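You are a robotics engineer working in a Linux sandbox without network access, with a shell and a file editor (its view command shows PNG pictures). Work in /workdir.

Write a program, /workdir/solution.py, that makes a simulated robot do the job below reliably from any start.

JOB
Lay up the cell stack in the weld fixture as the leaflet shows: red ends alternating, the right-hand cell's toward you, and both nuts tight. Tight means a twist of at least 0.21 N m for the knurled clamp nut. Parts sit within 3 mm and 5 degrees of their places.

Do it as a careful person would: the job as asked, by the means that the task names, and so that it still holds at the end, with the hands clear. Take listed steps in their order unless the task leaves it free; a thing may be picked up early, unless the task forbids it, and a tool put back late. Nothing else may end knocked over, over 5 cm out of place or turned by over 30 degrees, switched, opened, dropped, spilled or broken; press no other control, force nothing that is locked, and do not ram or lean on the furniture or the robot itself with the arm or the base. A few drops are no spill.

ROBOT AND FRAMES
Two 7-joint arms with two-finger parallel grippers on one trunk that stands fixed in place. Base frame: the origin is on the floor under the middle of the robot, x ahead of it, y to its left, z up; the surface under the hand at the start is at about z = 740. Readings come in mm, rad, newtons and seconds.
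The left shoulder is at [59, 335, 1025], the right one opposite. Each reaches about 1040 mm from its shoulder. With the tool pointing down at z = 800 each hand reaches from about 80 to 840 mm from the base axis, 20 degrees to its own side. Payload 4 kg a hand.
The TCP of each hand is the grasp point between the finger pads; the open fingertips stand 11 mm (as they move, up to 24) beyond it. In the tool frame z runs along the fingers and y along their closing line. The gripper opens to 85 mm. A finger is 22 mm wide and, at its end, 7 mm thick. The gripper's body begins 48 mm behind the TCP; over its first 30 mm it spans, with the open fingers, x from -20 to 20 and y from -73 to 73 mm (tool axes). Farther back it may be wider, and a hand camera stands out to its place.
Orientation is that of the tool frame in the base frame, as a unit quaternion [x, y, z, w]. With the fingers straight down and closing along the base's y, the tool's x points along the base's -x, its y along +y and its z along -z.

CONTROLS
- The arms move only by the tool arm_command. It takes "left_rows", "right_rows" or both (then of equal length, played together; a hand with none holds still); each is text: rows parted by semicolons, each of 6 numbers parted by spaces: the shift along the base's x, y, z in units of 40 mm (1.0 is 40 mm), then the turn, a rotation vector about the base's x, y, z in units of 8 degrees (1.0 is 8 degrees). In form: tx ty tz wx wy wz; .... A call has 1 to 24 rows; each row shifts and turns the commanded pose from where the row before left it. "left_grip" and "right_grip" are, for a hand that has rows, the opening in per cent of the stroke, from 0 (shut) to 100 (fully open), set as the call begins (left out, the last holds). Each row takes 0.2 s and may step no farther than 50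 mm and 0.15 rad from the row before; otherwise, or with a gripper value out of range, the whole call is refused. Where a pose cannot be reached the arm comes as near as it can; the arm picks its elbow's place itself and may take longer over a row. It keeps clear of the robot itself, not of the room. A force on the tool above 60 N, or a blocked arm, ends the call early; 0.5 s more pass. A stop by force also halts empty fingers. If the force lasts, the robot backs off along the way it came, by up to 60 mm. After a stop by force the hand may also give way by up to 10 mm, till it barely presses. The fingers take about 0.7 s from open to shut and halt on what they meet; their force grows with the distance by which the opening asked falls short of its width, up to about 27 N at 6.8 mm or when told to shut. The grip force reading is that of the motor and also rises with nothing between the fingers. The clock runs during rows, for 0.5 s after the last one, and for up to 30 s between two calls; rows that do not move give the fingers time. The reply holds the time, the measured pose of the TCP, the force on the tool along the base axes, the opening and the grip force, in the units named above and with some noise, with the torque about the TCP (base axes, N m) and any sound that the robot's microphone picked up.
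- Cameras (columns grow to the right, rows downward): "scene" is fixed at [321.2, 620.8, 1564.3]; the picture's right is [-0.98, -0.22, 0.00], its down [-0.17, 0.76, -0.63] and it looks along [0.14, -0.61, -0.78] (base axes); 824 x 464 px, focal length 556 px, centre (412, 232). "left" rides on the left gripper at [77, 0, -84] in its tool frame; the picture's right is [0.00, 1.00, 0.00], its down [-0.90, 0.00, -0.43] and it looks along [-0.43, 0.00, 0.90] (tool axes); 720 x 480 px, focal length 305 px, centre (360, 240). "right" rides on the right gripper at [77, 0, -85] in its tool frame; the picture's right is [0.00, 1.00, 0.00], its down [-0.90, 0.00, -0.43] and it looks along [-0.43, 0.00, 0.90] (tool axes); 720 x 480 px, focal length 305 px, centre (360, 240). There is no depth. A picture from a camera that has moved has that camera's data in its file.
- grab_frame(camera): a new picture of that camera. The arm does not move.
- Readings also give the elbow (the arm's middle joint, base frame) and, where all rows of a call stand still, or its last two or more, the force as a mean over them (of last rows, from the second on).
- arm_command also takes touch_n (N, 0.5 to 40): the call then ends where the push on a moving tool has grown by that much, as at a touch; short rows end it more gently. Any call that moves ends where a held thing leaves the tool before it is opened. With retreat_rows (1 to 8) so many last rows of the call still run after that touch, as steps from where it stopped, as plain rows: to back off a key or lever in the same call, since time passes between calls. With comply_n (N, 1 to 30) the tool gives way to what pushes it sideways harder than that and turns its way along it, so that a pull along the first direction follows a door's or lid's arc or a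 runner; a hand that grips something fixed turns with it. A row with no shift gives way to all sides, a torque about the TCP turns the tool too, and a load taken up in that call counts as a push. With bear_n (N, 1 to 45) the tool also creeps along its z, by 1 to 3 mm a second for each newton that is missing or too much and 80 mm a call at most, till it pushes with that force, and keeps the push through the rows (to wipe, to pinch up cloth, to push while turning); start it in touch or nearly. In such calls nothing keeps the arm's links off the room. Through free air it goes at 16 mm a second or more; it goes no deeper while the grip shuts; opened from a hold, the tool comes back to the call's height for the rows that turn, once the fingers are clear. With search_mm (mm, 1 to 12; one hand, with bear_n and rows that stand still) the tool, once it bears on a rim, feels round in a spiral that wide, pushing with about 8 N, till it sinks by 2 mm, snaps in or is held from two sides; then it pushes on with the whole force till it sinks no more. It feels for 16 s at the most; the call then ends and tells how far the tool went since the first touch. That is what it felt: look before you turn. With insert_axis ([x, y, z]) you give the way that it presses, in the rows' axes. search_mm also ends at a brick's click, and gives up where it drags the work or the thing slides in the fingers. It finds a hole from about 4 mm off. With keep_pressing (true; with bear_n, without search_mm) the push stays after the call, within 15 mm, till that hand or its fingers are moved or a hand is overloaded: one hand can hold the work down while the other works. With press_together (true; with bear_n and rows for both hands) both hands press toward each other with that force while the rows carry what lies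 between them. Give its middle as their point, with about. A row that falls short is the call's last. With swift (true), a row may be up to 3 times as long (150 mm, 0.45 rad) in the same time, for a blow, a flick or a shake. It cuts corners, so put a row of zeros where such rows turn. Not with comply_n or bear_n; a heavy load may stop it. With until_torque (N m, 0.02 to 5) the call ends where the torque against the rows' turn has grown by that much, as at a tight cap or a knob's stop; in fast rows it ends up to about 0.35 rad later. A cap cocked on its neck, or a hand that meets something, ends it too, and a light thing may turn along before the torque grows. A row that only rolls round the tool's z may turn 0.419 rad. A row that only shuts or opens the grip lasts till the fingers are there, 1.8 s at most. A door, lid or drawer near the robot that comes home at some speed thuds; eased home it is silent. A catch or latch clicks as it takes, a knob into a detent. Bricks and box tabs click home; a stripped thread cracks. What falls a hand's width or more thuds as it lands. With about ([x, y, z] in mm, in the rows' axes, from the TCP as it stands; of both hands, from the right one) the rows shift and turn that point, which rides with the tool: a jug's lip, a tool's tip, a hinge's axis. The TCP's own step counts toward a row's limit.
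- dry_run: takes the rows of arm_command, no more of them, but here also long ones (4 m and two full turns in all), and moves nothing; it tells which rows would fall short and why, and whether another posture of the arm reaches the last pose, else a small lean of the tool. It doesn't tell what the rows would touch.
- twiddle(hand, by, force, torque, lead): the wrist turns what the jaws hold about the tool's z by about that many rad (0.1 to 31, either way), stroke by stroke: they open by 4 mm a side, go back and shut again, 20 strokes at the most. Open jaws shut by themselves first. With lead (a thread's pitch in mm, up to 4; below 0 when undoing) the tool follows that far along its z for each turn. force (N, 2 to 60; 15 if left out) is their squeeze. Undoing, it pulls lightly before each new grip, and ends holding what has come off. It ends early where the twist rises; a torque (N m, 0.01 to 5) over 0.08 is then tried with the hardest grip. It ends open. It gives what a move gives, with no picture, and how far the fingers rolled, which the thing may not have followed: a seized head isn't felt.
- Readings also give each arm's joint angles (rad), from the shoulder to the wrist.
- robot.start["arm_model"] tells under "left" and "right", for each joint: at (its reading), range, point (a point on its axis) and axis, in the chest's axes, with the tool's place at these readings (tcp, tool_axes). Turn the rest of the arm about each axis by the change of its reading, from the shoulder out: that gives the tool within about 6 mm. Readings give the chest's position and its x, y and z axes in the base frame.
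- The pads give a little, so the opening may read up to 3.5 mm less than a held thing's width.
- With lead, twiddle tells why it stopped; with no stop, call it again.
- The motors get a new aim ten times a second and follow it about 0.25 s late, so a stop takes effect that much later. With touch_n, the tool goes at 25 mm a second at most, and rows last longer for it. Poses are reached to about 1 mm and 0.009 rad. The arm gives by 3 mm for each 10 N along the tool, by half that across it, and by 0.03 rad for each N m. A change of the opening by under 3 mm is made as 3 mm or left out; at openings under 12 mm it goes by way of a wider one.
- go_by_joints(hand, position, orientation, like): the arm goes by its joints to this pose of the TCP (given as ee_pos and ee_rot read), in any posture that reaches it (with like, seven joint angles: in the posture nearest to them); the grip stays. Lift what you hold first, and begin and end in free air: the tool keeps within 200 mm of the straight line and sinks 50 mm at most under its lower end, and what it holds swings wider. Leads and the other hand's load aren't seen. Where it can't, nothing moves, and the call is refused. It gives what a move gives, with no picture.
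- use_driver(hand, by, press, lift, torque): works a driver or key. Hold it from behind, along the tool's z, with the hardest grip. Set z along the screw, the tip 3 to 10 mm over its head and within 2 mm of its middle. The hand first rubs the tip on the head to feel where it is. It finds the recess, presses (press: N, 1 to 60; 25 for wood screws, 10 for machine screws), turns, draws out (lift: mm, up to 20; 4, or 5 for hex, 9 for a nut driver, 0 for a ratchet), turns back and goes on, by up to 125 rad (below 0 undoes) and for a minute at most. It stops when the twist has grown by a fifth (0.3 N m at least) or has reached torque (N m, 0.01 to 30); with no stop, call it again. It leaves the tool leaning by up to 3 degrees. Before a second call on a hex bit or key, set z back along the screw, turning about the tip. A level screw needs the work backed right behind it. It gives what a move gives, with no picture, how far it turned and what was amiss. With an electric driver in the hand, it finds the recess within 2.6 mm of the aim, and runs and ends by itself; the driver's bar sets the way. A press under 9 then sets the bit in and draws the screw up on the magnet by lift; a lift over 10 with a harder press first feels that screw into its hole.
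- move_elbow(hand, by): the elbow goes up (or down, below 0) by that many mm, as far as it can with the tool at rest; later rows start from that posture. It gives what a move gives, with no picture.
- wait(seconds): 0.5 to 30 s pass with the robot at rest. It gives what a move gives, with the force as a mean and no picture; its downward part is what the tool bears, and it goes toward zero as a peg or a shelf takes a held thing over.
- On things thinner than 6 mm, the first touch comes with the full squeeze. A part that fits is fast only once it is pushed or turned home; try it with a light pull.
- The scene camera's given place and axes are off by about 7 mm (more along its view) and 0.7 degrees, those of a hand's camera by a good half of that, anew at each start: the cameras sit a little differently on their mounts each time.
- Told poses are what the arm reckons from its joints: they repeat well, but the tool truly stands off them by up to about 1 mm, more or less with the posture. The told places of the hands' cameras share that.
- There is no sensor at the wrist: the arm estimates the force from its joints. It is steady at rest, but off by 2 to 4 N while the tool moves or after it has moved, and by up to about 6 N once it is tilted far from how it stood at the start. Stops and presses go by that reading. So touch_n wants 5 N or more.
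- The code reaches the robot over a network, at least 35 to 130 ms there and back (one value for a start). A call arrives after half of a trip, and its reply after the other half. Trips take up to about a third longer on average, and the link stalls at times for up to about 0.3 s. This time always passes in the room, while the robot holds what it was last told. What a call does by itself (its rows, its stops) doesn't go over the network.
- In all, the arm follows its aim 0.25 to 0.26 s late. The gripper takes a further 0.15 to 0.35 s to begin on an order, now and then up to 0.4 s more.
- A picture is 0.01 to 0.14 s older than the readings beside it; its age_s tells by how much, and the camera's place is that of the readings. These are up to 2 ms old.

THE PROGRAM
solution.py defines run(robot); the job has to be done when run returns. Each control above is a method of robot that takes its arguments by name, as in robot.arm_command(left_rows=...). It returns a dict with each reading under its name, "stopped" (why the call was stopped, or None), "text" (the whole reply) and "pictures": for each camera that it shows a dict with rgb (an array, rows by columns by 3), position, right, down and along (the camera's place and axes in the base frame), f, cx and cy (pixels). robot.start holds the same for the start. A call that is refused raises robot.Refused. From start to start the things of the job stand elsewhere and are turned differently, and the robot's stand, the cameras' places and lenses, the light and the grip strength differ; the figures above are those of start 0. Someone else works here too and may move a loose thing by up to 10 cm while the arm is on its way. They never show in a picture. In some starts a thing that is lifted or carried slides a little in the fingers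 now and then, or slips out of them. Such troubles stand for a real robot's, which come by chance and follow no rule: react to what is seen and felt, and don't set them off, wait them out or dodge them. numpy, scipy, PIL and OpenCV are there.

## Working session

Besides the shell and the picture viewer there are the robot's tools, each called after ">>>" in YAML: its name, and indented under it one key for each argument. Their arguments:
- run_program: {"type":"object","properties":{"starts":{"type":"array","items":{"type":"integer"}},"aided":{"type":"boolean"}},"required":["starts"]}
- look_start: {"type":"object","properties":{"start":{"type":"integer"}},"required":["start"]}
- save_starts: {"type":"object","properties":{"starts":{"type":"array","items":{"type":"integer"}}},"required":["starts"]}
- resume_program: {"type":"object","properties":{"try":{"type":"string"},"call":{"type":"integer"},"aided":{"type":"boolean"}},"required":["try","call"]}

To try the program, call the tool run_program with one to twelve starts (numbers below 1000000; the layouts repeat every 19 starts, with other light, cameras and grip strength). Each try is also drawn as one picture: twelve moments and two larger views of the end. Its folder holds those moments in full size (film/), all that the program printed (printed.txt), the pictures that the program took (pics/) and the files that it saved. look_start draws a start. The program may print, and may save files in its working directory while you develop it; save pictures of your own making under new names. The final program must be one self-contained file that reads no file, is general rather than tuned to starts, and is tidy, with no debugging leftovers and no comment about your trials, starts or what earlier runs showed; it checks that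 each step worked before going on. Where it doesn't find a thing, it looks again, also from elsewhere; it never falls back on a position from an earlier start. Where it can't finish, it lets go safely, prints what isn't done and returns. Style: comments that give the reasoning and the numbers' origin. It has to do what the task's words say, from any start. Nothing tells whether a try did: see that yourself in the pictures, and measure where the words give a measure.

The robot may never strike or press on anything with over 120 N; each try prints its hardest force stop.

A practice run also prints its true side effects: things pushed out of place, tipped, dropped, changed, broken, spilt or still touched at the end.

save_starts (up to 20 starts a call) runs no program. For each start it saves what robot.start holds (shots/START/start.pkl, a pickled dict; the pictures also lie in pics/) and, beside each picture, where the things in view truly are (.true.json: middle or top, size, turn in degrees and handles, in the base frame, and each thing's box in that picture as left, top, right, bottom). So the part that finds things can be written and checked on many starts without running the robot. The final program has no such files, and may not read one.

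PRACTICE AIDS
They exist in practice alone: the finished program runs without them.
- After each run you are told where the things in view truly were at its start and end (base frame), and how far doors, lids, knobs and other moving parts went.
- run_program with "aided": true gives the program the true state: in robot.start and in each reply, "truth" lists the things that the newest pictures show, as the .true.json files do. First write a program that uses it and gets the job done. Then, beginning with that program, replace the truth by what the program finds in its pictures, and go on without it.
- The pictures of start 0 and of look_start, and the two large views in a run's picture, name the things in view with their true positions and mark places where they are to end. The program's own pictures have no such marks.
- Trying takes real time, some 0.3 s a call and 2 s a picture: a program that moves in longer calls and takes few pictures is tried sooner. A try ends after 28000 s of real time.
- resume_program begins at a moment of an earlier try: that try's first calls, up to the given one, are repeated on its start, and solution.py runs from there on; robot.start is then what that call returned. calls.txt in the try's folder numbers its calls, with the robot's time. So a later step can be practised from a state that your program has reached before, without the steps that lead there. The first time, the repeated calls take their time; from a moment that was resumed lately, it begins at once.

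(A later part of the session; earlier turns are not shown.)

```bash
cd /workdir && wc -l dev/p*.py && ls runs
```

```text
   71 dev/p10_core.py
  199 dev/p20_shape.py
  209 dev/p30_kinds.py
  141 dev/p40_view.py
  182 dev/p50_hand.py
  207 dev/p60_bench.py
  211 dev/p70_plan.py
  370 dev/p80_job.py
   73 dev/p90_dbg.py
 1663 total
002_start9
003_start0
004_start1
005_start11
006_start15
006_start2
006_start8
006_start9
007_start0
008_start0
009_start0
010_start0
011_start0
012_start0
013_start0
014_start0
015_start0
016_start0
017_start0
018_start1
018_start2
018_start3
018_start4
018_start5
018_start7
019_start10
019_start11
019_start12
019_start13
019_start14
019_start15
019_start16
019_start17
019_start2
019_start4
019_start6
019_start8
020_start12
020_start13
020_start2
020_start4
020_start6
020_start8
```

```bash
cd /workdir/dev && cat p10_core.py p20_shape.py p30_kinds.py
```

```text
import contextlib
import copy
import itertools
import math

import cv2
import numpy as np
from scipy.spatial.transform import Rotation

X, Y, Z = np.eye(3)


# ---------------------------------------------------------------- poses (4 x 4, mm)

def pose(at=(0, 0, 0), yaw=0.0, pitch=0.0, roll=0.0):
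    """A pose from a place and angles in degrees about z, then the new y, then the new x."""
    T = np.eye(4)
    T[:3, :3] = Rotation.from_euler('ZYX', [yaw, pitch, roll], degrees=True).as_matrix()
    T[:3, 3] = at
    return T


def nudge(six):
    """A small pose from a shift (mm) and a rotation vector (degrees)."""
    T = np.eye(4)
    T[:3, :3] = cv2.Rodrigues(np.radians(np.array(six[3:6], float)))[0]
    T[:3, 3] = six[:3]
    return T


def inv(T):
    out = np.eye(4)
    out[:3, :3] = T[:3, :3].T
    out[:3, 3] = -T[:3, :3].T @ T[:3, 3]
    return out


def carry(T, points):
    return np.asarray(points, float) @ T[:3, :3].T + T[:3, 3]


def shifted(T, by):
    """The pose moved along the base axes."""
    out = T.copy()
    out[:3, 3] += by
    return out


def turn_of(T):
    """The rotation vector of a pose, in degrees."""
    return Rotation.from_matrix(T[:3, :3]).as_rotvec(degrees=True)


def yaw_of(T):
    return math.degrees(math.atan2(-T[0, 1], T[1, 1]))


def tilt_of(T):
    return math.degrees(math.acos(np.clip(T[2, 2], -1, 1)))


def wrap(angle, period=360.0):
    return (angle + period / 2) % period - period / 2


def norm(v):
    return float(np.linalg.norm(v))


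def unit(v):
    return np.asarray(v, float) / norm(v)


# ---------------------------------------------------------------- shapes and edge fitting

class Shape:
    """The edges of a thing that show in pictures, and the solids that hide things behind it."""

    def __init__(self, step=3.0):
        self.step = step
        self.bevel = 0.2                    # how far (mm) an edge may seem to be off, as it is rounded
        self.rows = np.zeros((0, 4, 3))     # point, tangent, normals of the two faces
        self.lines = np.zeros(0, int)       # the number of the edge that each row is on
        self.boxes = []                     # (low corner, high corner)
        self.rods = []                      # upright: (x, y, radius, z0, z1, outline shows)

    def _add(self, points, tangents, face_a, face_b):
        parts = np.broadcast_arrays(points, tangents, face_a, face_b)
        self.lines = np.r_[self.lines, np.full(len(points), len(self.rows))]
        self.rows = np.concatenate([self.rows, np.stack(parts, 1)])

    def edge(self, a, b, face_a, face_b):
        a, b = np.array(a, float), np.array(b, float)
        count = max(3, round(norm(b - a) / self.step))
        along = (np.arange(count)[:, None] + 1) / (count + 1)
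        self._add(a + along * (b - a), unit(b - a), face_a, face_b)

    def frame(self, x, y, z, half_x, half_y):
        """The outline of a level rectangle that is seen from above."""
        for s in (-1, 1):
            self.edge((x - half_x, y + s * half_y, z), (x + half_x, y + s * half_y, z), Z, Z)
            self.edge((x + s * half_x, y - half_y, z), (x + s * half_x, y + half_y, z), Z, Z)

    def ring(self, x, y, z, radius):
        a = np.linspace(0, 2 * np.pi, max(12, round(6.3 * radius / self.step)), endpoint=False)
        out = np.stack([np.cos(a), np.sin(a), 0 * a], 1)
        for arc in np.array_split(out, 4):
            self._add(np.array([x, y, z]) + radius * arc, np.cross(Z, arc), Z, Z)

    def solid(self, low, high):
        self.boxes.append((np.minimum(low, high).astype(float), np.maximum(low, high).astype(float)))

    def block(self, low, high):
        """A solid box with its twelve edges."""
        self.solid(low, high)
        ends, axes = np.array(self.boxes[-1]), np.eye(3)
        for i, j, k in ((0, 1, 2), (1, 2, 0), (2, 0, 1)):
            for sj, sk in itertools.product((0, 1), repeat=2):
                a, b = ends.copy()
                a[j] = b[j] = ends[sj, j]
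                a[k] = b[k] = ends[sk, k]
                self.edge(a, b, axes[j] * (2 * sj - 1), axes[k] * (2 * sk - 1))

    def rod(self, x, y, radius, z0, z1, outline=True):
        self.rods.append((x, y, radius, z0, z1, outline))

    def facing(self, eye):
        """Points, tangents and numbers of the edges that face an eye, all in the shape's frame."""
        points, tangents, face_a, face_b = self.rows.transpose(1, 0, 2)
        to_eye = eye - points
        keep = ((to_eye * face_a).sum(1) > 0) | ((to_eye * face_b).sum(1) > 0)
        points, tangents, lines = [points[keep]], [tangents[keep]], [self.lines[keep]]
        for x, y, radius, z0, z1, outline in self.rods:
            far = math.hypot(eye[0] - x, eye[1] - y)
            if outline and far > 2 * radius:
                z = np.arange(z0 + 2, z1 - 1, self.step)
                for side in (-1, 1):
                    a = math.atan2(eye[1] - y, eye[0] - x) + side * math.acos(radius / far)
                    points.append(np.c_[x + radius * math.cos(a) + 0 * z, y + radius * math.sin(a) + 0 * z, z])
                    tangents.append(np.tile(Z, (len(z), 1)))
                    lines.append(np.full(len(z), len(self.rows) + len(lines)))
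        return np.concatenate(points), np.concatenate(tangents), np.concatenate(lines)

    def hides(self, eye, points, grow):
        """Which points lie behind the solids (grown by so many mm), seen from the eye."""
        ray = points - eye
        ray = np.where(np.abs(ray) < 1e-9, 1e-9, ray)
        end = 1 - (1.0 + 2 * max(grow, 0)) / np.linalg.norm(ray, axis=1)
        hidden = np.zeros(len(points), bool)
        for low, high in self.boxes:
            a, b = (low - grow - eye) / ray, (high + grow - eye) / ray
            hidden |= np.maximum(np.minimum(a, b).max(1), 0) < np.minimum(np.maximum(a, b).min(1), end)
        for x, y, radius, z0, z1, _ in self.rods:
            off, flat = eye[:2] - (x, y), (ray[:, :2] ** 2).sum(1)
            mid = -(ray[:, :2] @ off) / flat
            half = np.sqrt(np.maximum(mid ** 2 - (off @ off - (radius + grow) ** 2) / flat, 0))
            a, b = (z0 - grow - eye[2]) / ray[:, 2], (z1 + grow - eye[2]) / ray[:, 2]
            hidden |= (np.maximum(np.maximum(mid - half, np.minimum(a, b)), 0)
                       < np.minimum(np.minimum(mid + half, np.maximum(a, b)), end))
        return hidden


def solids(placed):
    """The solids of some (shape, pose) pairs as boxes: middles, axes (as rows), half sizes."""
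    boxes = [(T, np.array(low), np.array(high)) for shape, T in placed for low, high in shape.boxes
             + [((x - r, y - r, z0), (x + r, y + r, z1)) for x, y, r, z0, z1, _ in shape.rods]]
    return (np.array([carry(T, (low + high) / 2) for T, low, high in boxes]),
            np.array([T[:3, :3].T for T, _, _ in boxes]),
            np.array([(high - low) / 2 for _, low, high in boxes]))


def moved(boxes, T):
    return carry(T, boxes[0]), boxes[1] @ T[:3, :3].T, boxes[2]


def bounds(boxes):
    """The low and high corners of the upright box round each of the boxes."""
    half = (np.abs(boxes[1]) * boxes[2][..., None]).sum(1)
    return boxes[0] - half, boxes[0] + half


def gap(a, b, enough=40.0):
    """The least distance between two sets of boxes (below 0: they overlap), by the 15 axes
    along which a pair of boxes can be apart. It may come out short, never long."""
    (low_a, high_a), (low_b, high_b) = bounds(a), bounds(b)
    i, j = np.nonzero(np.maximum(low_a[:, None] - high_b, low_b - high_a[:, None]).max(2) < enough)
    across = np.cross(a[1][i, :, None], b[1][j, None]).reshape(-1, 9, 3)
    axes = np.concatenate([a[1][i], b[1][j], across / (np.linalg.norm(across, axis=2, keepdims=True) + 1e-9)], 1)
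    apart = np.abs(axes @ (b[0][j] - a[0][i])[..., None])[..., 0]
    for boxes, k in ((a, i), (b, j)):
        apart -= (np.abs(axes @ boxes[1][k].transpose(0, 2, 1)) * boxes[2][k, None]).sum(2)
    return apart.max(1).min(initial=enough)


class Edges:
    """The edges in one picture that may belong to a shape: the three strongest steps of
    colour on a short line across each of its visible edge points."""

    def __init__(self, view, shape, T, reach, others=()):
        eye = view.camera[:3, 3]
        local_eye = carry(inv(T), eye)
        points, tangents, lines = shape.facing(local_eye)
        world = carry(T, points)
        keep = view.shows(world, 3) & ~shape.hides(local_eye, points, -0.3)
        for other, where in others:
            back = inv(where)
            keep[keep] = ~other.hides(carry(back, eye), carry(back, world[keep]), 0.8)
        world, self.points = world[keep], points[keep]
        # The points of one edge share an error: 0.3 px of blur, and that of its bevel.
        shared = 0.3 ** 2 + (shape.bevel * view.f / np.linalg.norm(world - eye, axis=1)) ** 2
        self.weights = 1 / (0.7 ** 2 + shared * np.bincount(lines[keep])[lines[keep]])
        start = view.project(world)
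        along = view.project(world + 0.5 * tangents[keep] @ T[:3, :3].T) - start
        along /= np.maximum(np.linalg.norm(along, axis=1, keepdims=True), 1e-9)
        self.normals = along[:, ::-1] * (1, -1)
        self.found = self.strength = np.zeros((0, 3))
        if not len(start):
            return
        # Half-pixel steps across the edge, averaged over 3 px along it against the grain.
        across = np.arange(-reach - 1.5, reach + 1.6, 0.5)
        line = start[:, None] + across[:, None] * self.normals[:, None]
        profile = sum(view.sample(line + s * along[:, None]) for s in (-1.2, 0, 1.2)) / 3
        slope = np.linalg.norm(profile[:, 2:] - profile[:, :-2], axis=2)
        left, mid, right = slope[:, :-2], slope[:, 1:-1], slope[:, 2:]
        peaks = np.where((mid >= left) & (mid > right), mid, 0)
        place = across[2:-2] + 0.25 * (left - right) / np.minimum(left - 2 * mid + right, -1e-6)
        best = np.argsort(-peaks, axis=1)[:, :3]
        peaks = np.take_along_axis(peaks, best, 1)
        # A sharpened picture rings beside each edge, so weak steps next to strong ones count little.
        self.strength = peaks ** 2 / (peaks ** 2 + 8 ** 2 + (0.4 * peaks[:, :1]) ** 2)
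        self.found = np.take_along_axis(place, best, 1) + (start * self.normals).sum(1)[:, None]

    def across(self, view, T):
        return (view.project(carry(T, self.points)) * self.normals).sum(1)

    def met(self, view, T):
        """How well each edge point lies on a step in the picture, from 0 to 1."""
        miss = self.found - self.across(view, T)[:, None]
        return (self.strength * np.exp(-0.5 * (miss / 0.8) ** 2)).max(1, initial=0)


def fit(scene, spread, reaches, start=None):
    """Finds the numbers x for which scene(x), a list of (view, shape, pose, what may hide it),
    lies on the pictures' edges. spread tells how far each number may be from 0, and reaches how
    many pixels are searched in each round. Gives x and, for each entry, how well each of its
    visible edge points is met (0 to 1)."""
    spread = np.array(spread, float)
    x = np.zeros(len(spread)) if start is None else np.array(start, float)
    for reach in reaches:
        edges = [Edges(view, shape, T, reach, others) for view, shape, T, others in scene(x)]

        def across(numbers):
            return np.concatenate([e.across(view, T) for e, (view, _, T, _) in zip(edges, scene(numbers))])

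        found = np.concatenate([e.found for e in edges])
        strength = np.concatenate([e.strength for e in edges])
        weights = np.concatenate([e.weights for e in edges])
        base = across(x)
        slopes = np.stack([(across(x + d) - base) / 0.01 for d in 0.01 * np.eye(len(x))], 1)
        step = np.zeros(len(x))
        # Each point is drawn to the steps near it; "near" narrows as the fit closes in.
        for width in np.geomspace(0.6 * reach, max(0.6, 0.2 * reach), 8):
            miss = found - (base + slopes @ step)[:, None]
            like = strength * np.exp(-0.5 * (miss / width) ** 2)
            share = like / (like.sum(1, keepdims=True) + 0.15)
            weight, pull = share.sum(1) * weights, (share * miss).sum(1) * weights
            step += np.linalg.solve(slopes.T @ (slopes * weight[:, None]) + np.diag(spread ** -2),
                                    slopes.T @ pull - (x + step) / spread ** 2)
        x = x + step
    return x, [e.met(view, T) for e, (view, _, T, _) in zip(edges, scene(x))]


# ---------------------------------------------------------------- the things of the job
# Sizes in mm, measured by fitting these shapes to close pictures. Each thing's frame is under
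# the middle of its foot; in the finished stack its axes are the fixture's (x away from the
# robot, y to the left), or those turned by half a turn.

class Kind(Shape):
    """A sort of thing: its shape, and the patches of colour by which it is first spotted."""

    def __init__(self, name, count, height, period, step):
        super().__init__(step)
        self.name, self.count, self.height = name, count, height
        self.period = period        # the turn (degrees) after which it looks the same; 0: round
        self.mass = 0.0             # kg, where it matters
        self.patches = []           # (colour, points); the search starts from the very first point

    def paint(self, colour, xs, ys, z):
        self.patches.append((colour, np.array([(x, y, z) for x in xs for y in ys], float)))

    def paint_ring(self, colour, half_x, half_y, z):
        a = np.radians(np.arange(15, 360, 30))
        self.patches.append((colour, np.c_[half_x * np.cos(a), half_y * np.sin(a), z + 0 * a]))


PITCH = 30.33           # of the cells and the separators' slots
PLATE_Y = 63.4          # the pressure plates' slots
STUD_Y = 96.0
TERMINAL_X = 55.0
FLOOR, COMB_TOP, STUD_TOP = 14.0, 62.0, 128.0


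def make_fixture():
    kind = Kind('weld fixture', 1, STUD_TOP, 180, 3.0)
    kind.frame(0, 0, 12.2, 96.9, 116.9)
    kind.solid((-96.9, -116.9, 0), (96.9, 116.9, 12.2))
    for a in (-1, 1):
        # The combs' walls are upright to 58.3; above that their teeth are chamfered.
        kind.solid((a * 74.8, -80, 0), (a * 92, 80, 58.3))
        kind.solid((a * 77.3, -78, 58.3), (a * 89.5, 78, COMB_TOP))
        kind.edge((a * 92, -80, 58.3), (a * 92, 80, 58.3), a * X, a * X)
        kind.edge((a * 92, -80, FLOOR), (a * 92, 80, FLOOR), a * X, a * X)
        for b in (-1, 1):
            kind.ring(a * 86, b * 106, 14.35, 3.7)
            kind.edge((a * 74.8, b * 80, 58.3), (a * 92, b * 80, 58.3), Z, b * Y)
            kind.edge((a * 92, b * 80, FLOOR), (a * 92, b * 80, 58.3), a * X, b * Y)
            for tooth in ((2, PITCH - 2), (PITCH + 2, 59), (68, 80)):
                for z in (FLOOR, 58.3):
                    kind.edge(*[(a * 74.8, b * y, z) for y in tooth], -a * X, -a * X)
                for y in tooth:
                    kind.edge((a * 74.8, b * y, FLOOR), (a * 74.8, b * y, 58.3), -a * X, -a * X)
        kind.rod(0, a * STUD_Y, 7, FLOOR, 104)
        kind.rod(0, a * STUD_Y, 4, 104, STUD_TOP)
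        kind.ring(0, a * STUD_Y, 104, 7)
        kind.ring(0, a * STUD_Y, STUD_TOP, 3.3)
    for a in (-1, 1):
        kind.paint('cream', (a * 84,), (15, -15, 45, -45, 74, -74), COMB_TOP)
        kind.paint('slate', (-75, -55, -35, 35, 55, 75), (a * 109,), FLOOR)
        kind.paint('no slate', (-70, -45, 45, 70), (a * 124,), FLOOR)
    kind.paint('slate', (-30, 0, 30), (-50, 0, 50), FLOOR)
    return kind


def make_leaflet():
    """An A3 tent card, 424 wide, that leans back by 30 degrees from its foot line."""
    kind = Kind('leaflet', 1, 260, 360, 6.0)
    for z in range(0, 260, 20):
        kind.solid((0.577 * z, -215, z), (200, 215, z + 20))
    return kind


def make_sheet(name, count, thickness, height, colour):
    kind = Kind(name, count, height, 180, 2.0)
    kind.bevel = 0.5
    kind.block((-80, -thickness / 2, 0), (80, thickness / 2, height))
    # Only the top edge spans the whole length when it is seen from above.
    for a in (-1, 1):
        kind.paint(colour, (a * 73, a * 77), (0,), height)
        kind.paint('no ' + colour, (a * 85, a * 90), (0,), height)
    kind.paint(colour, np.arange(-60, 61, 20), (0,), height)
    return kind


def make_cell():
    """Its x points to the red end."""
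    kind = Kind('cell', 4, 91, 360, 2.0)
    kind.mass = 0.72
    kind.block((-73.8, -13, 0), (73.8, 13, 91))
    kind.frame(0, 0, 91.6, 10.2, 5.1)                   # the vent
    for a, colour in ((1, 'red'), (-1, 'dark')):
        kind.frame(a * TERMINAL_X, 0, 94.2, 10, 8.6)
        kind.solid((a * 45, -8.6, 91), (a * 65, 8.6, 94.2))
        kind.edge((a * 24.15, -12, 91), (a * 24.15, 12, 91), Z, Z)
        kind.paint(colour, (a * 28, a * 40.5, a * 69.5), (-8, 8), 91)
        kind.paint('pale', (a * 51, a * 59), (-4, 4), 94.2)
    kind.paint('pale', (-19, -8, 8, 19), (-8, 0, 8), 91)
    return kind


def make_carrier():
    kind = Kind('busbar carrier', 1, 25, 360, 2.5)
    kind.solid((-74, -66, 0), (74, 66, 8))
    kind.solid((-14.7, -110, 0), (14.7, 110, 8))
    kind.solid((-11, -50, 8), (11, 50, 22.7))
    kind.solid((-9.1, -50, 22.7), (9.1, 50, 24.6))
    kind.frame(0, 0, 24.6, 9.1, 50)
    kind.frame(-30.5, -46.2, 8, 8.7, 12.15)             # the red label
    kind.frame(-TERMINAL_X, 0, 8, 13.15, 27.15)
    kind.paint('red', (-36, -25), (-54.5, -38), 8)
    kind.paint('dark', (-4, 4), (-40, -15, 15, 40), 25)
    kind.paint('dark', (-28, 32), (-25, 0, 25), 8)
    for a in (-1, 1):
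        kind.edge((a * 74, -66, 8), (a * 74, 66, 8), Z, Z)
        kind.edge((-14.7, a * 110, 8), (14.7, a * 110, 8), Z, Z)
        kind.ring(0, a * STUD_Y, 8, 4.55)
        for b in (-1, 1):
            kind.edge((b * 14.7, a * 66, 8), (b * 74, a * 66, 8), Z, Z)
            kind.edge((b * 14.7, a * 66, 8), (b * 14.7, a * 110, 8), Z, Z)
        kind.frame(TERMINAL_X, a * PITCH, 8, 13.15, 27.15)
        kind.frame(-TERMINAL_X, a * 1.5 * PITCH, 8, 13.15, 11.7)
        kind.paint('dark', (-10, 10), (a * 78, a * 104), 8)
        kind.paint('bench', (a * TERMINAL_X,), (-45, -15, 15, 45), 4)
    return kind


def make_nut():
    kind = Kind('clamp nut', 2, 15.5, 0, 1.5)
    kind.ring(0, 0, 15, 14.65)
    kind.ring(0, 0, 15, 4.4)
    kind.rod(0, 0, 14.5, 0, 15)
    kind.paint_ring('brass', 10, 10, 15)
    kind.paint_ring('no brass', 25, 25, 10)
    kind.paint_ring('bench', 27, 27, 8)
    return kind


def make_lug(name, colour):
    kind = Kind(name, 1, 22.2, 180, 1.2)
    kind.frame(0, 0, 2, 12, 10.5)
    kind.solid((-12, -10.5, 0), (12, 10.5, 2))
    kind.rod(0, 0, 7.75, 2, 20.3)
    kind.ring(0, 0, 20.3, 7.75)
    kind.ring(0, 0, 22.2, 4)
    kind.paint_ring(colour, 6.2, 6.2, 19)
    kind.paint('metal', (0,), (0,), 22.2)
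    kind.paint('metal', (-9.5, 9.5), (-8, 8), 2)
    kind.paint_ring('bench', 24, 24, 6)
    return kind


def make_bridge():
    kind = Kind('bridge busbar', 3, 20, 180, 1.5)
    kind.frame(0, 0, 2.5, 12, 26)
    kind.solid((-12, -26, 0), (12, 26, 2.4))
    kind.block((-12, -7.9, 2.5), (12, 7.9, 17.8))
    kind.paint('orange', (0, -8, 8), (0, -4, 4), 19)
    for a in (-1, 1):
        kind.paint('metal', (-8, 0, 8), (a * 17, a * 23), 2.5)
    kind.paint_ring('bench', 24, 38, 5)
    return kind


FIXTURE, LEAFLET = make_fixture(), make_leaflet()
SEPARATOR = make_sheet('separator', 3, 3, 80, 'yellow')
PLATE = make_sheet('pressure plate', 2, 7.6, 83.5, 'pale')
CELL, CARRIER, NUT, BRIDGE = make_cell(), make_carrier(), make_nut(), make_bridge()
RED_LUG, BLACK_LUG = make_lug('red pole lug', 'red'), make_lug('black pole lug', 'dark')
SHEETS, LUGS, BUSBARS = (SEPARATOR, PLATE), (RED_LUG, BLACK_LUG), (BRIDGE, RED_LUG, BLACK_LUG)
PARTS = (CELL, CARRIER, SEPARATOR, PLATE, BRIDGE, NUT, RED_LUG, BLACK_LUG)      # large ones first


def fingertip(width):
    """How far the fingertips stand beyond the TCP: the fingers swing on links 57 mm long."""
    return math.sqrt(57.15 ** 2 - (36.6 - (85 - width) / 2) ** 2) - 32.9


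def make_fingers(width):
    """The fingers and their links at an opening, in the tool frame."""
    shape, tip, half = Shape(2.0), fingertip(width), width / 2
    shape.solid((-20, -40, -90), (20, 40, -52))
    for a in (-1, 1):
        for half_x, y0, y1, z0, z1 in ((11, half, half + 7.5, tip - 7, tip),
                                       (11, half, half + 12, tip - 41, tip - 7),
                                       (13.5, half, half + 21, tip - 46, tip - 41),
                                       (13.5, half, half + 31, tip - 62, tip - 46),
                                       (18, half / 2, 62 + width / 7, -100, tip - 58)):
            shape.solid((-half_x, a * y0, z0), (half_x, a * y1, z1))
    return shape


def make_gripper(width):
    """The fingers with the gripper's body, the camera and the wrist."""
    shape = make_fingers(width)
    shape.solid((-55, -45, -130), (45, 45, -80))
    shape.solid((60, -25, -125), (102, 25, -80))
    shape.solid((-55, -55, -310), (88, 55, -125))
    return shape


def make_open_pads():
    """The edges of the open fingers that show their place to the hand's own camera."""
    shape = Shape(1.0)
    for a in (-1, 1):
        shape.edge((-11, a * 42.55, -24), (-11, a * 42.55, 8), -a * Y, -a * Y)
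        shape.edge((-8, a * 42.55, 11), (8, a * 42.55, 11), -a * Y, -a * Y)
        shape.edge((11, a * 43.9, -26.5), (11, a * 48.8, -26.5), X, X)
        for y in (43.9, 48.8):
            shape.edge((11, a * y, -26.5), (11, a * y, 7), X, X)
    return shape
```

```bash
cd /workdir/dev && cat p40_view.py p50_hand.py
```

```text
# ---------------------------------------------------------------- pictures

BENCH_Z = 740.0

# The hand camera in the tool frame, as the task gives it.
MOUNT = pose((76.85, 0, -84.55), pitch=-25.48) @ pose(yaw=90)

# Ranges of log(red / green), log(blue / green) and log(brightest / 128), taken from samples
# of each material in pictures whose light is evened out on the green bench mat.
COLOURS = {'bench': ((-0.45, -0.12), (-0.33, -0.04), (-0.8, 0.5)),
           'slate': ((-0.55, -0.05), (0.0, 0.45), (-0.8, 0.8)),
           'cream': ((-0.06, 0.2), (-0.3, 0.08), (0.05, 9)),
           'pale': ((-0.12, 0.18), (-0.2, 0.18), (-0.2, 9)),
           'dark': ((-0.15, 0.25), (-0.2, 0.28), (-9, 0.0)),
           'red': ((0.35, 9), (-0.2, 9), (-9, 9)),
           'orange': ((0.28, 9), (-9, -0.3), (-9, 9)),
           'yellow': ((-0.1, 0.32), (-9, -0.25), (-9, 9)),
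           'brass': ((-0.08, 0.28), (-1.3, 0.0), (-0.4, 9)),
           'metal': ((-0.06, 0.85), (-1.3, 0.0), (-0.4, 9))}


class View:
    """One picture of a hand's camera."""

    def __init__(self, picture, width, errors):
        self.f = picture['f']
        self.centre = np.array([picture['cx'], picture['cy']]) - 0.5
        self.told = pose(picture['position'])
        axes = np.transpose([picture['right'], picture['down'], picture['along']])
        self.told[:3, :3] = Rotation.from_matrix(axes).as_matrix()
        self.correct(errors)
        self.image = cv2.GaussianBlur(np.asarray(picture['rgb'], np.float32), (0, 0), 0.7)
        self.size = np.array(self.image.shape[1::-1])
        self.maps = {}
        # The mat is the only green thing; scaling it to one value takes out exposure and cast.
        some = self.image[::4, ::4].reshape(-1, 3)
        mat = some[(some[:, 1] > 1.12 * some[:, 0]) & (some[:, 1] > 1.03 * some[:, 2]) & (some[:, 1] > 40)]
        if len(mat) > 200:
            self.image *= np.float32((100, 128, 108) / np.median(mat, 0))
        self.open = np.ones(self.image.shape[:2], np.uint8)
        for low, high in make_fingers(width).boxes:
            corners = self.project(carry(self.tool, list(itertools.product(*zip(low - 1, high + 1)))))
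            cv2.fillConvexPoly(self.open, cv2.convexHull(np.round(corners).astype(np.int32)), 0)

    def correct(self, errors):
        """Takes in what the told figures are off by: the camera on its mount (6 numbers), the
        fingers (3) and the whole arm (3)."""
        told = shifted(self.told, errors[9:12])
        self.camera, self.tool = told @ nudge(errors[:6]), told @ inv(MOUNT) @ pose(errors[6:9])
        self.back = inv(self.camera)

    def project(self, points):
        seen = carry(self.back, points)
        return self.centre + self.f * seen[..., :2] / np.maximum(seen[..., 2:], 1)

    def on_plane(self, pixels, z):
        """Where the rays through these pixels meet a level plane."""
        rays = np.c_[(pixels - self.centre) / self.f, np.ones(len(pixels))] @ self.camera[:3, :3].T
        return self.camera[:3, 3] + rays * (z - self.camera[2, 3]) / np.minimum(rays[:, 2:], -1e-3)

    def read(self, image, pixels, margin=0):
        """An image's values at these pixels, 0 outside of it."""
        inside = ((pixels >= margin) & (pixels <= self.size - 1 - margin)).all(-1)
        index = (np.where(inside[..., None], pixels, 0) + 0.5).astype(np.int32)
        return image[index[..., 1], index[..., 0]] * inside

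    def shows(self, points, margin=0):
        """Which points are in the picture and not behind the fingers."""
        return self.read(self.open, self.project(points), margin) > 0

    def looks_down_on(self, points, degrees):
        """Which points are seen at no more than this angle from straight above."""
        ray = self.camera[:3, 3] - points
        return ray[..., 2] > np.linalg.norm(ray, axis=-1) * math.cos(math.radians(degrees))

    def sample(self, pixels):
        pixels = pixels.astype(np.float32)
        return cv2.remap(self.image, pixels[..., 0], pixels[..., 1], cv2.INTER_CUBIC,
                         borderMode=cv2.BORDER_REPLICATE)

    def colour(self, name):
        """How well each pixel beside the fingers fits a colour, from 0 to 255; 'no red' is the
        opposite of 'red'."""
        if not self.maps:
            red, green, blue = cv2.split(np.log(self.image + 4))
            tones = (red - green, blue - green, np.maximum(np.maximum(red, green), blue) - math.log(132))
            for key, ranges in COLOURS.items():
                inside = [np.minimum(tone - low, high - tone) for tone, (low, high) in zip(tones, ranges)]
                self.maps[key] = np.uint8(255 * np.clip(0.5 + np.minimum.reduce(inside) / 0.08, 0, 1)) * self.open
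        if name not in self.maps:
            self.maps[name] = (255 - self.maps[name[3:]]) * self.open
        return self.maps[name]


def colour_match(view, patches, places, turn):
    """How well the picture's colours fit a thing, turned by the pose `turn`, at each of these
    places: a product over its patches, in which one wrong patch leaves a quarter."""
    score = np.ones(len(places))
    for colour, points in patches:
        left = np.flatnonzero(score > 0.4)
        pixels = view.project(places[left, None] + points @ turn[:3, :3].T)
        shown = view.read(view.open, pixels)
        fitting = view.read(view.colour(colour), pixels).sum(1) / 255
        # A patch that is out of sight counts as doubtful, not as wrong.
        score[left] *= (0.004 + (fitting + 0.003) / (shown.sum(1) + 0.01)) ** 0.25
    return score


def colour_at(view, kind, T, alone=False):
    """The same at one pose; alone: whatever lies round the thing."""
    patches = [patch for patch in kind.patches if not (alone and patch[0].startswith(('no ', 'bench')))]
    return colour_match(view, patches, T[None, :3, 3], T)[0]


def guesses(view, kind, z, yaws, most):
    """The likeliest upright poses of a thing with its foot at height z, by colour alone: each
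    pixel of its first colour is taken for its first point, at each of the turns."""
    colour, anchor = kind.patches[0][0], kind.patches[0][1][0]
    radius = max(np.abs(points[:, :2]).max() for _, points in kind.patches)
    grain = 4.0 if kind.count == 1 and radius > 115 else 2.0
    rows, columns = np.nonzero(view.colour(colour) > 100)
    spots = view.on_plane(np.c_[columns, rows], z + anchor[2])
    spots = spots[view.looks_down_on(spots, 65 if grain > 2 else 52)]
    spots = spots[np.unique(np.round(spots[:, :2] / grain) @ (1, 1e4), return_index=True)[1]]
    places, scores = [], []
    for yaw in yaws:
        places.append(spots - carry(pose(yaw=yaw), anchor))
        scores.append(colour_match(view, kind.patches, places[-1], pose(yaw=yaw)))
    places, scores, turns = np.concatenate(places), np.concatenate(scores), np.repeat(yaws, len(spots))
    found = []
    while len(found) < most and scores.max(initial=0) > 0.45:
        best = scores.argmax()
        off, turn = np.linalg.norm(places - places[best], axis=1), wrap(turns - turns[best], kind.period or 360)
        # Colours fit over a range of poses; its middle is the best guess.
        weight = np.exp((scores - scores[best]) / 0.02) * (off < 6 * grain) * (np.abs(turn) < 40)
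        weight /= weight.sum()
        found.append((scores[best], pose(weight @ places, turns[best] + weight @ turn)))
        scores[off < 8 * grain] = 0
    return found


# ---------------------------------------------------------------- the arms

class Trouble(Exception):
    """A step did not work out as it should."""


DOWN = pose(pitch=180)
WRIST = 309.5           # from the TCP back to the middle of the wrist (arm_model)
ARM = 720.0             # shoulder to wrist is 735 with the elbow straight; the rest is kept in hand
OPEN = 85.0
CLEAR_Z = BENCH_Z + 150     # 20 mm over the studs and the finished stack


def stance(numbers):
    """A tool pose from its place, its lean (a level rotation vector) and its turn, in degrees."""
    return nudge([*numbers[:5], 0]) @ pose(yaw=numbers[5]) @ DOWN


class Hand:
    """One arm. Its aim is kept in the frame of its own camera's pictures, so that what is seen
    can be commanded directly, whatever the told poses are off by."""

    def __init__(self, robot, side):
        self.robot, self.side = robot, side
        self.sign = 1 if side == 'left' else -1
        self.shoulder = np.array([59, 335 * self.sign, 1025.0])
        # The last joint's range lies nearly all on one side of the start's turn, mirrored.
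        self.mid_yaw = 140.0 * self.sign
        self.errors = np.zeros(12)          # see View.correct
        self.told_error = np.zeros(3)
        self.far_x = math.inf               # it crosses the bench no farther out than this
        self.load = self.hold = None        # the thing it holds, and the tool's pose in that thing's frame
        self.held_width = 0.0
        self.note(robot.start)
        self.aim = self.tool

    def note(self, reply):
        self.reply = reply
        self.width = reply[self.side + '_width']
        self.force = np.array(reply[self.side + '_wrist_force'], float)

    @property
    def tool(self):
        """The measured pose of the TCP."""
        T = pose(self.reply[self.side + '_ee_pos'] + self.told_error)
        T[:3, :3] = Rotation.from_quat(self.reply[self.side + '_ee_rot']).as_matrix()
        return T

    def numbers(self, T):
        """The inverse of stance, with the turn counted within the last joint's range."""
        axis = np.cross(-Z, T[:3, 2])
        lean = axis / max(norm(axis), 1e-9) * math.degrees(math.atan2(norm(axis), -T[2, 2]))
        yaw = yaw_of(nudge([0, 0, 0, *-lean]) @ T)
        return np.array([*T[:3, 3], *lean[:2], self.mid_yaw + wrap(yaw - self.mid_yaw)])

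    def slack(self, T, mass=0.0):
        """By how many mm a tool pose is within the arm's length and, with a load of so many kg,
        within its strength: the shoulder stalls at a moment of about 3500 kg mm, toward which the
        arm's own 4.2 kg count at the wrist (three quarters) and at the TCP."""
        tool = T[:3, 3] - self.shoulder
        wrist = tool - WRIST * T[:3, 2]
        moment = 3.13 * norm(wrist[:2]) + (1.04 + mass) * norm(tool[:2])
        return min(ARM - norm(wrist), (3400 - moment) / 4.2)

    def turn_left(self, T):
        """About how many degrees the last joint is from the nearer end of its range."""
        wrist = T[:3, 3] - WRIST * T[:3, 2] - self.shoulder
        turn = self.sign * (self.numbers(T)[5] - math.degrees(math.atan2(wrist[1], wrist[0])))
        return min(turn, 335 - turn)

    def in_reach(self, T, about, mass=0.0, most=60):
        """The pose leant about a point, wrist toward the shoulder, till the arm is long enough."""
        axis = unit(np.cross(T[:3, 2], about - self.shoulder))
        for lean in range(most + 1):
            leant = nudge([*about, *axis * lean]) @ shifted(T, -about)
            if self.slack(leant, mass) >= 0:
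                break
        return leant

    def aloft(self, T):
        """The pose over T at which the fingers and their load clear all that is on the bench."""
        bulk = solids([(make_fingers(self.width), np.eye(4))] + ([(self.load.kind, inv(self.hold))] if self.load else []))
        for _ in range(3):
            T = shifted(T, max(0, CLEAR_Z - bounds(moved(bulk, T))[0][:, 2].min()) * Z)
            T = self.in_reach(T, T[:3, 3], self.load.kind.mass if self.load else 0)
        return T

    def path(self, goals, pace):
        """Poses, one for each row, from the aim through the goals. A leg starts and ends
        gently; a row is at most pace mm long, and turns by a fifth as many degrees."""
        poses = [self.aim]
        for goal in goals:
            a, b = self.numbers(poses[-1]), self.numbers(goal)
            length = max(norm(b[:3] - a[:3]), 5 * norm(b[3:] - a[3:])) / pace
            count = math.ceil(length) + (2 if length > 1.3 else 1)
            steps = np.minimum(np.minimum(np.arange(count), np.arange(count)[::-1]) + 1, 2)
            poses += [stance(a + (b - a) * share) for share in np.cumsum(steps) / steps.sum()]
        return poses

    @staticmethod
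    def rows(poses):
        return ';'.join(' '.join('%.6f' % n for n in (*(b[:3, 3] - a[:3, 3]) / 40, *turn_of(b @ inv(a)) / 8))
                        for a, b in zip(poses, poses[1:]))

    def command(self, poses, width=None, **options):
        """Plays the poses as rows. Tells whether they ran to their end."""
        if width is not None:
            options[self.side + '_grip'] = float(np.clip(100 * width / OPEN, 0, 100))
        for i in range(0, len(poses) - 1, 24):
            part = poses[i:i + 25]
            self.note(self.robot.arm_command(**{self.side + '_rows': self.rows(part)}, **options))
            self.aim = part[-1]
            if self.reply['stopped']:
                self.aim = self.tool
            if self.load and self.lost_load():
                raise Trouble('the %s slipped out of the fingers' % self.load.kind.name)
            if self.reply['stopped']:
                return False
        return True

    def lost_load(self):
        return self.width < self.held_width - 2

    def follow(self, poses, width=None):
        """Goes through free air, and checks that it got there."""
        if not self.command(poses, width):
            raise Trouble('the %s arm was stopped: %s' % (self.side, self.reply['stopped']))
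        miss = inv(self.aim) @ self.tool
        if norm(miss[:3, 3]) > 8 or norm(turn_of(miss)) > 3:
            self.aim = self.tool
            raise Trouble('the %s arm fell short of its aim' % self.side)

    def move(self, goal, pace=30.0, width=None):
        self.follow(self.path([goal], pace), width)

    def travel(self, goal, width=None):
        """Goes up, across and down to a pose; the fingers change their opening up there."""
        up, over = self.aloft(self.aim), self.aloft(goal)
        if norm(up - self.aim) > 1:
            self.move(up)
        way = [shifted(T, (self.far_x - T[0, 3]) * X) for T in (up, over) if T[0, 3] > self.far_x]
        if norm(over[:2, 3] - up[:2, 3]) < 120:
            way = []
        self.follow([self.aim] + [self.aloft(T) for T in self.path([*way, over], 33.0)[1:]], width)
        if norm(over - goal) > 1:
            self.move(goal)

    def feel(self, goal, force=7.0, pace=4.0):
        """Goes slowly toward a pose, and tells whether it touched something on the way."""
        return not self.command(self.path([goal], pace), touch_n=force)

    def grip(self, width):
        self.command([self.aim] * 2, width)

    def unwind(self):
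        """Rolls the last joint back to the middle of its range, where its turn can't be mistaken."""
        turn = self.sign * math.degrees(self.reply[self.side + '_joint angles'][6])
        self.follow([pose(self.aim[:3, 3], yaw) @ shifted(self.aim, -self.aim[:3, 3])
                     for yaw in np.linspace(0, turn, int(abs(turn) / 7) + 2)])

    def allows(self, goals):
        """Asks the robot whether its joints can follow a way through these poses."""
        poses = self.path(goals, 400.0)
        return 'fall short' not in self.robot.dry_run(**{self.side + '_rows': self.rows(poses[:25])})['text']

    def picture(self):
        view = View(self.robot.grab_frame(camera=self.side)['pictures'][self.side], self.width, self.errors)
        self.told_error = self.told_error + view.tool[:3, 3] - self.tool[:3, 3]
        self.aim = view.tool
        if self.load:
            self.load.pose = view.tool @ inv(self.hold)
        return view

    def overlooking(self, target, height, yaw, lean=0.0):
        """A pose from which the camera, so many mm above a point, has it in the open part of its
        picture, between the fingers and the near edge."""
        T = pose(yaw=yaw) @ pose(pitch=-lean) @ DOWN
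        sight = T[:3, :3] @ MOUNT[:3, :3] @ (0, -0.2, 1)
        T = shifted(T, target + sight * height / sight[2] - T[:3, :3] @ MOUNT[:3, 3])
        return self.aloft(self.in_reach(T, target))
```

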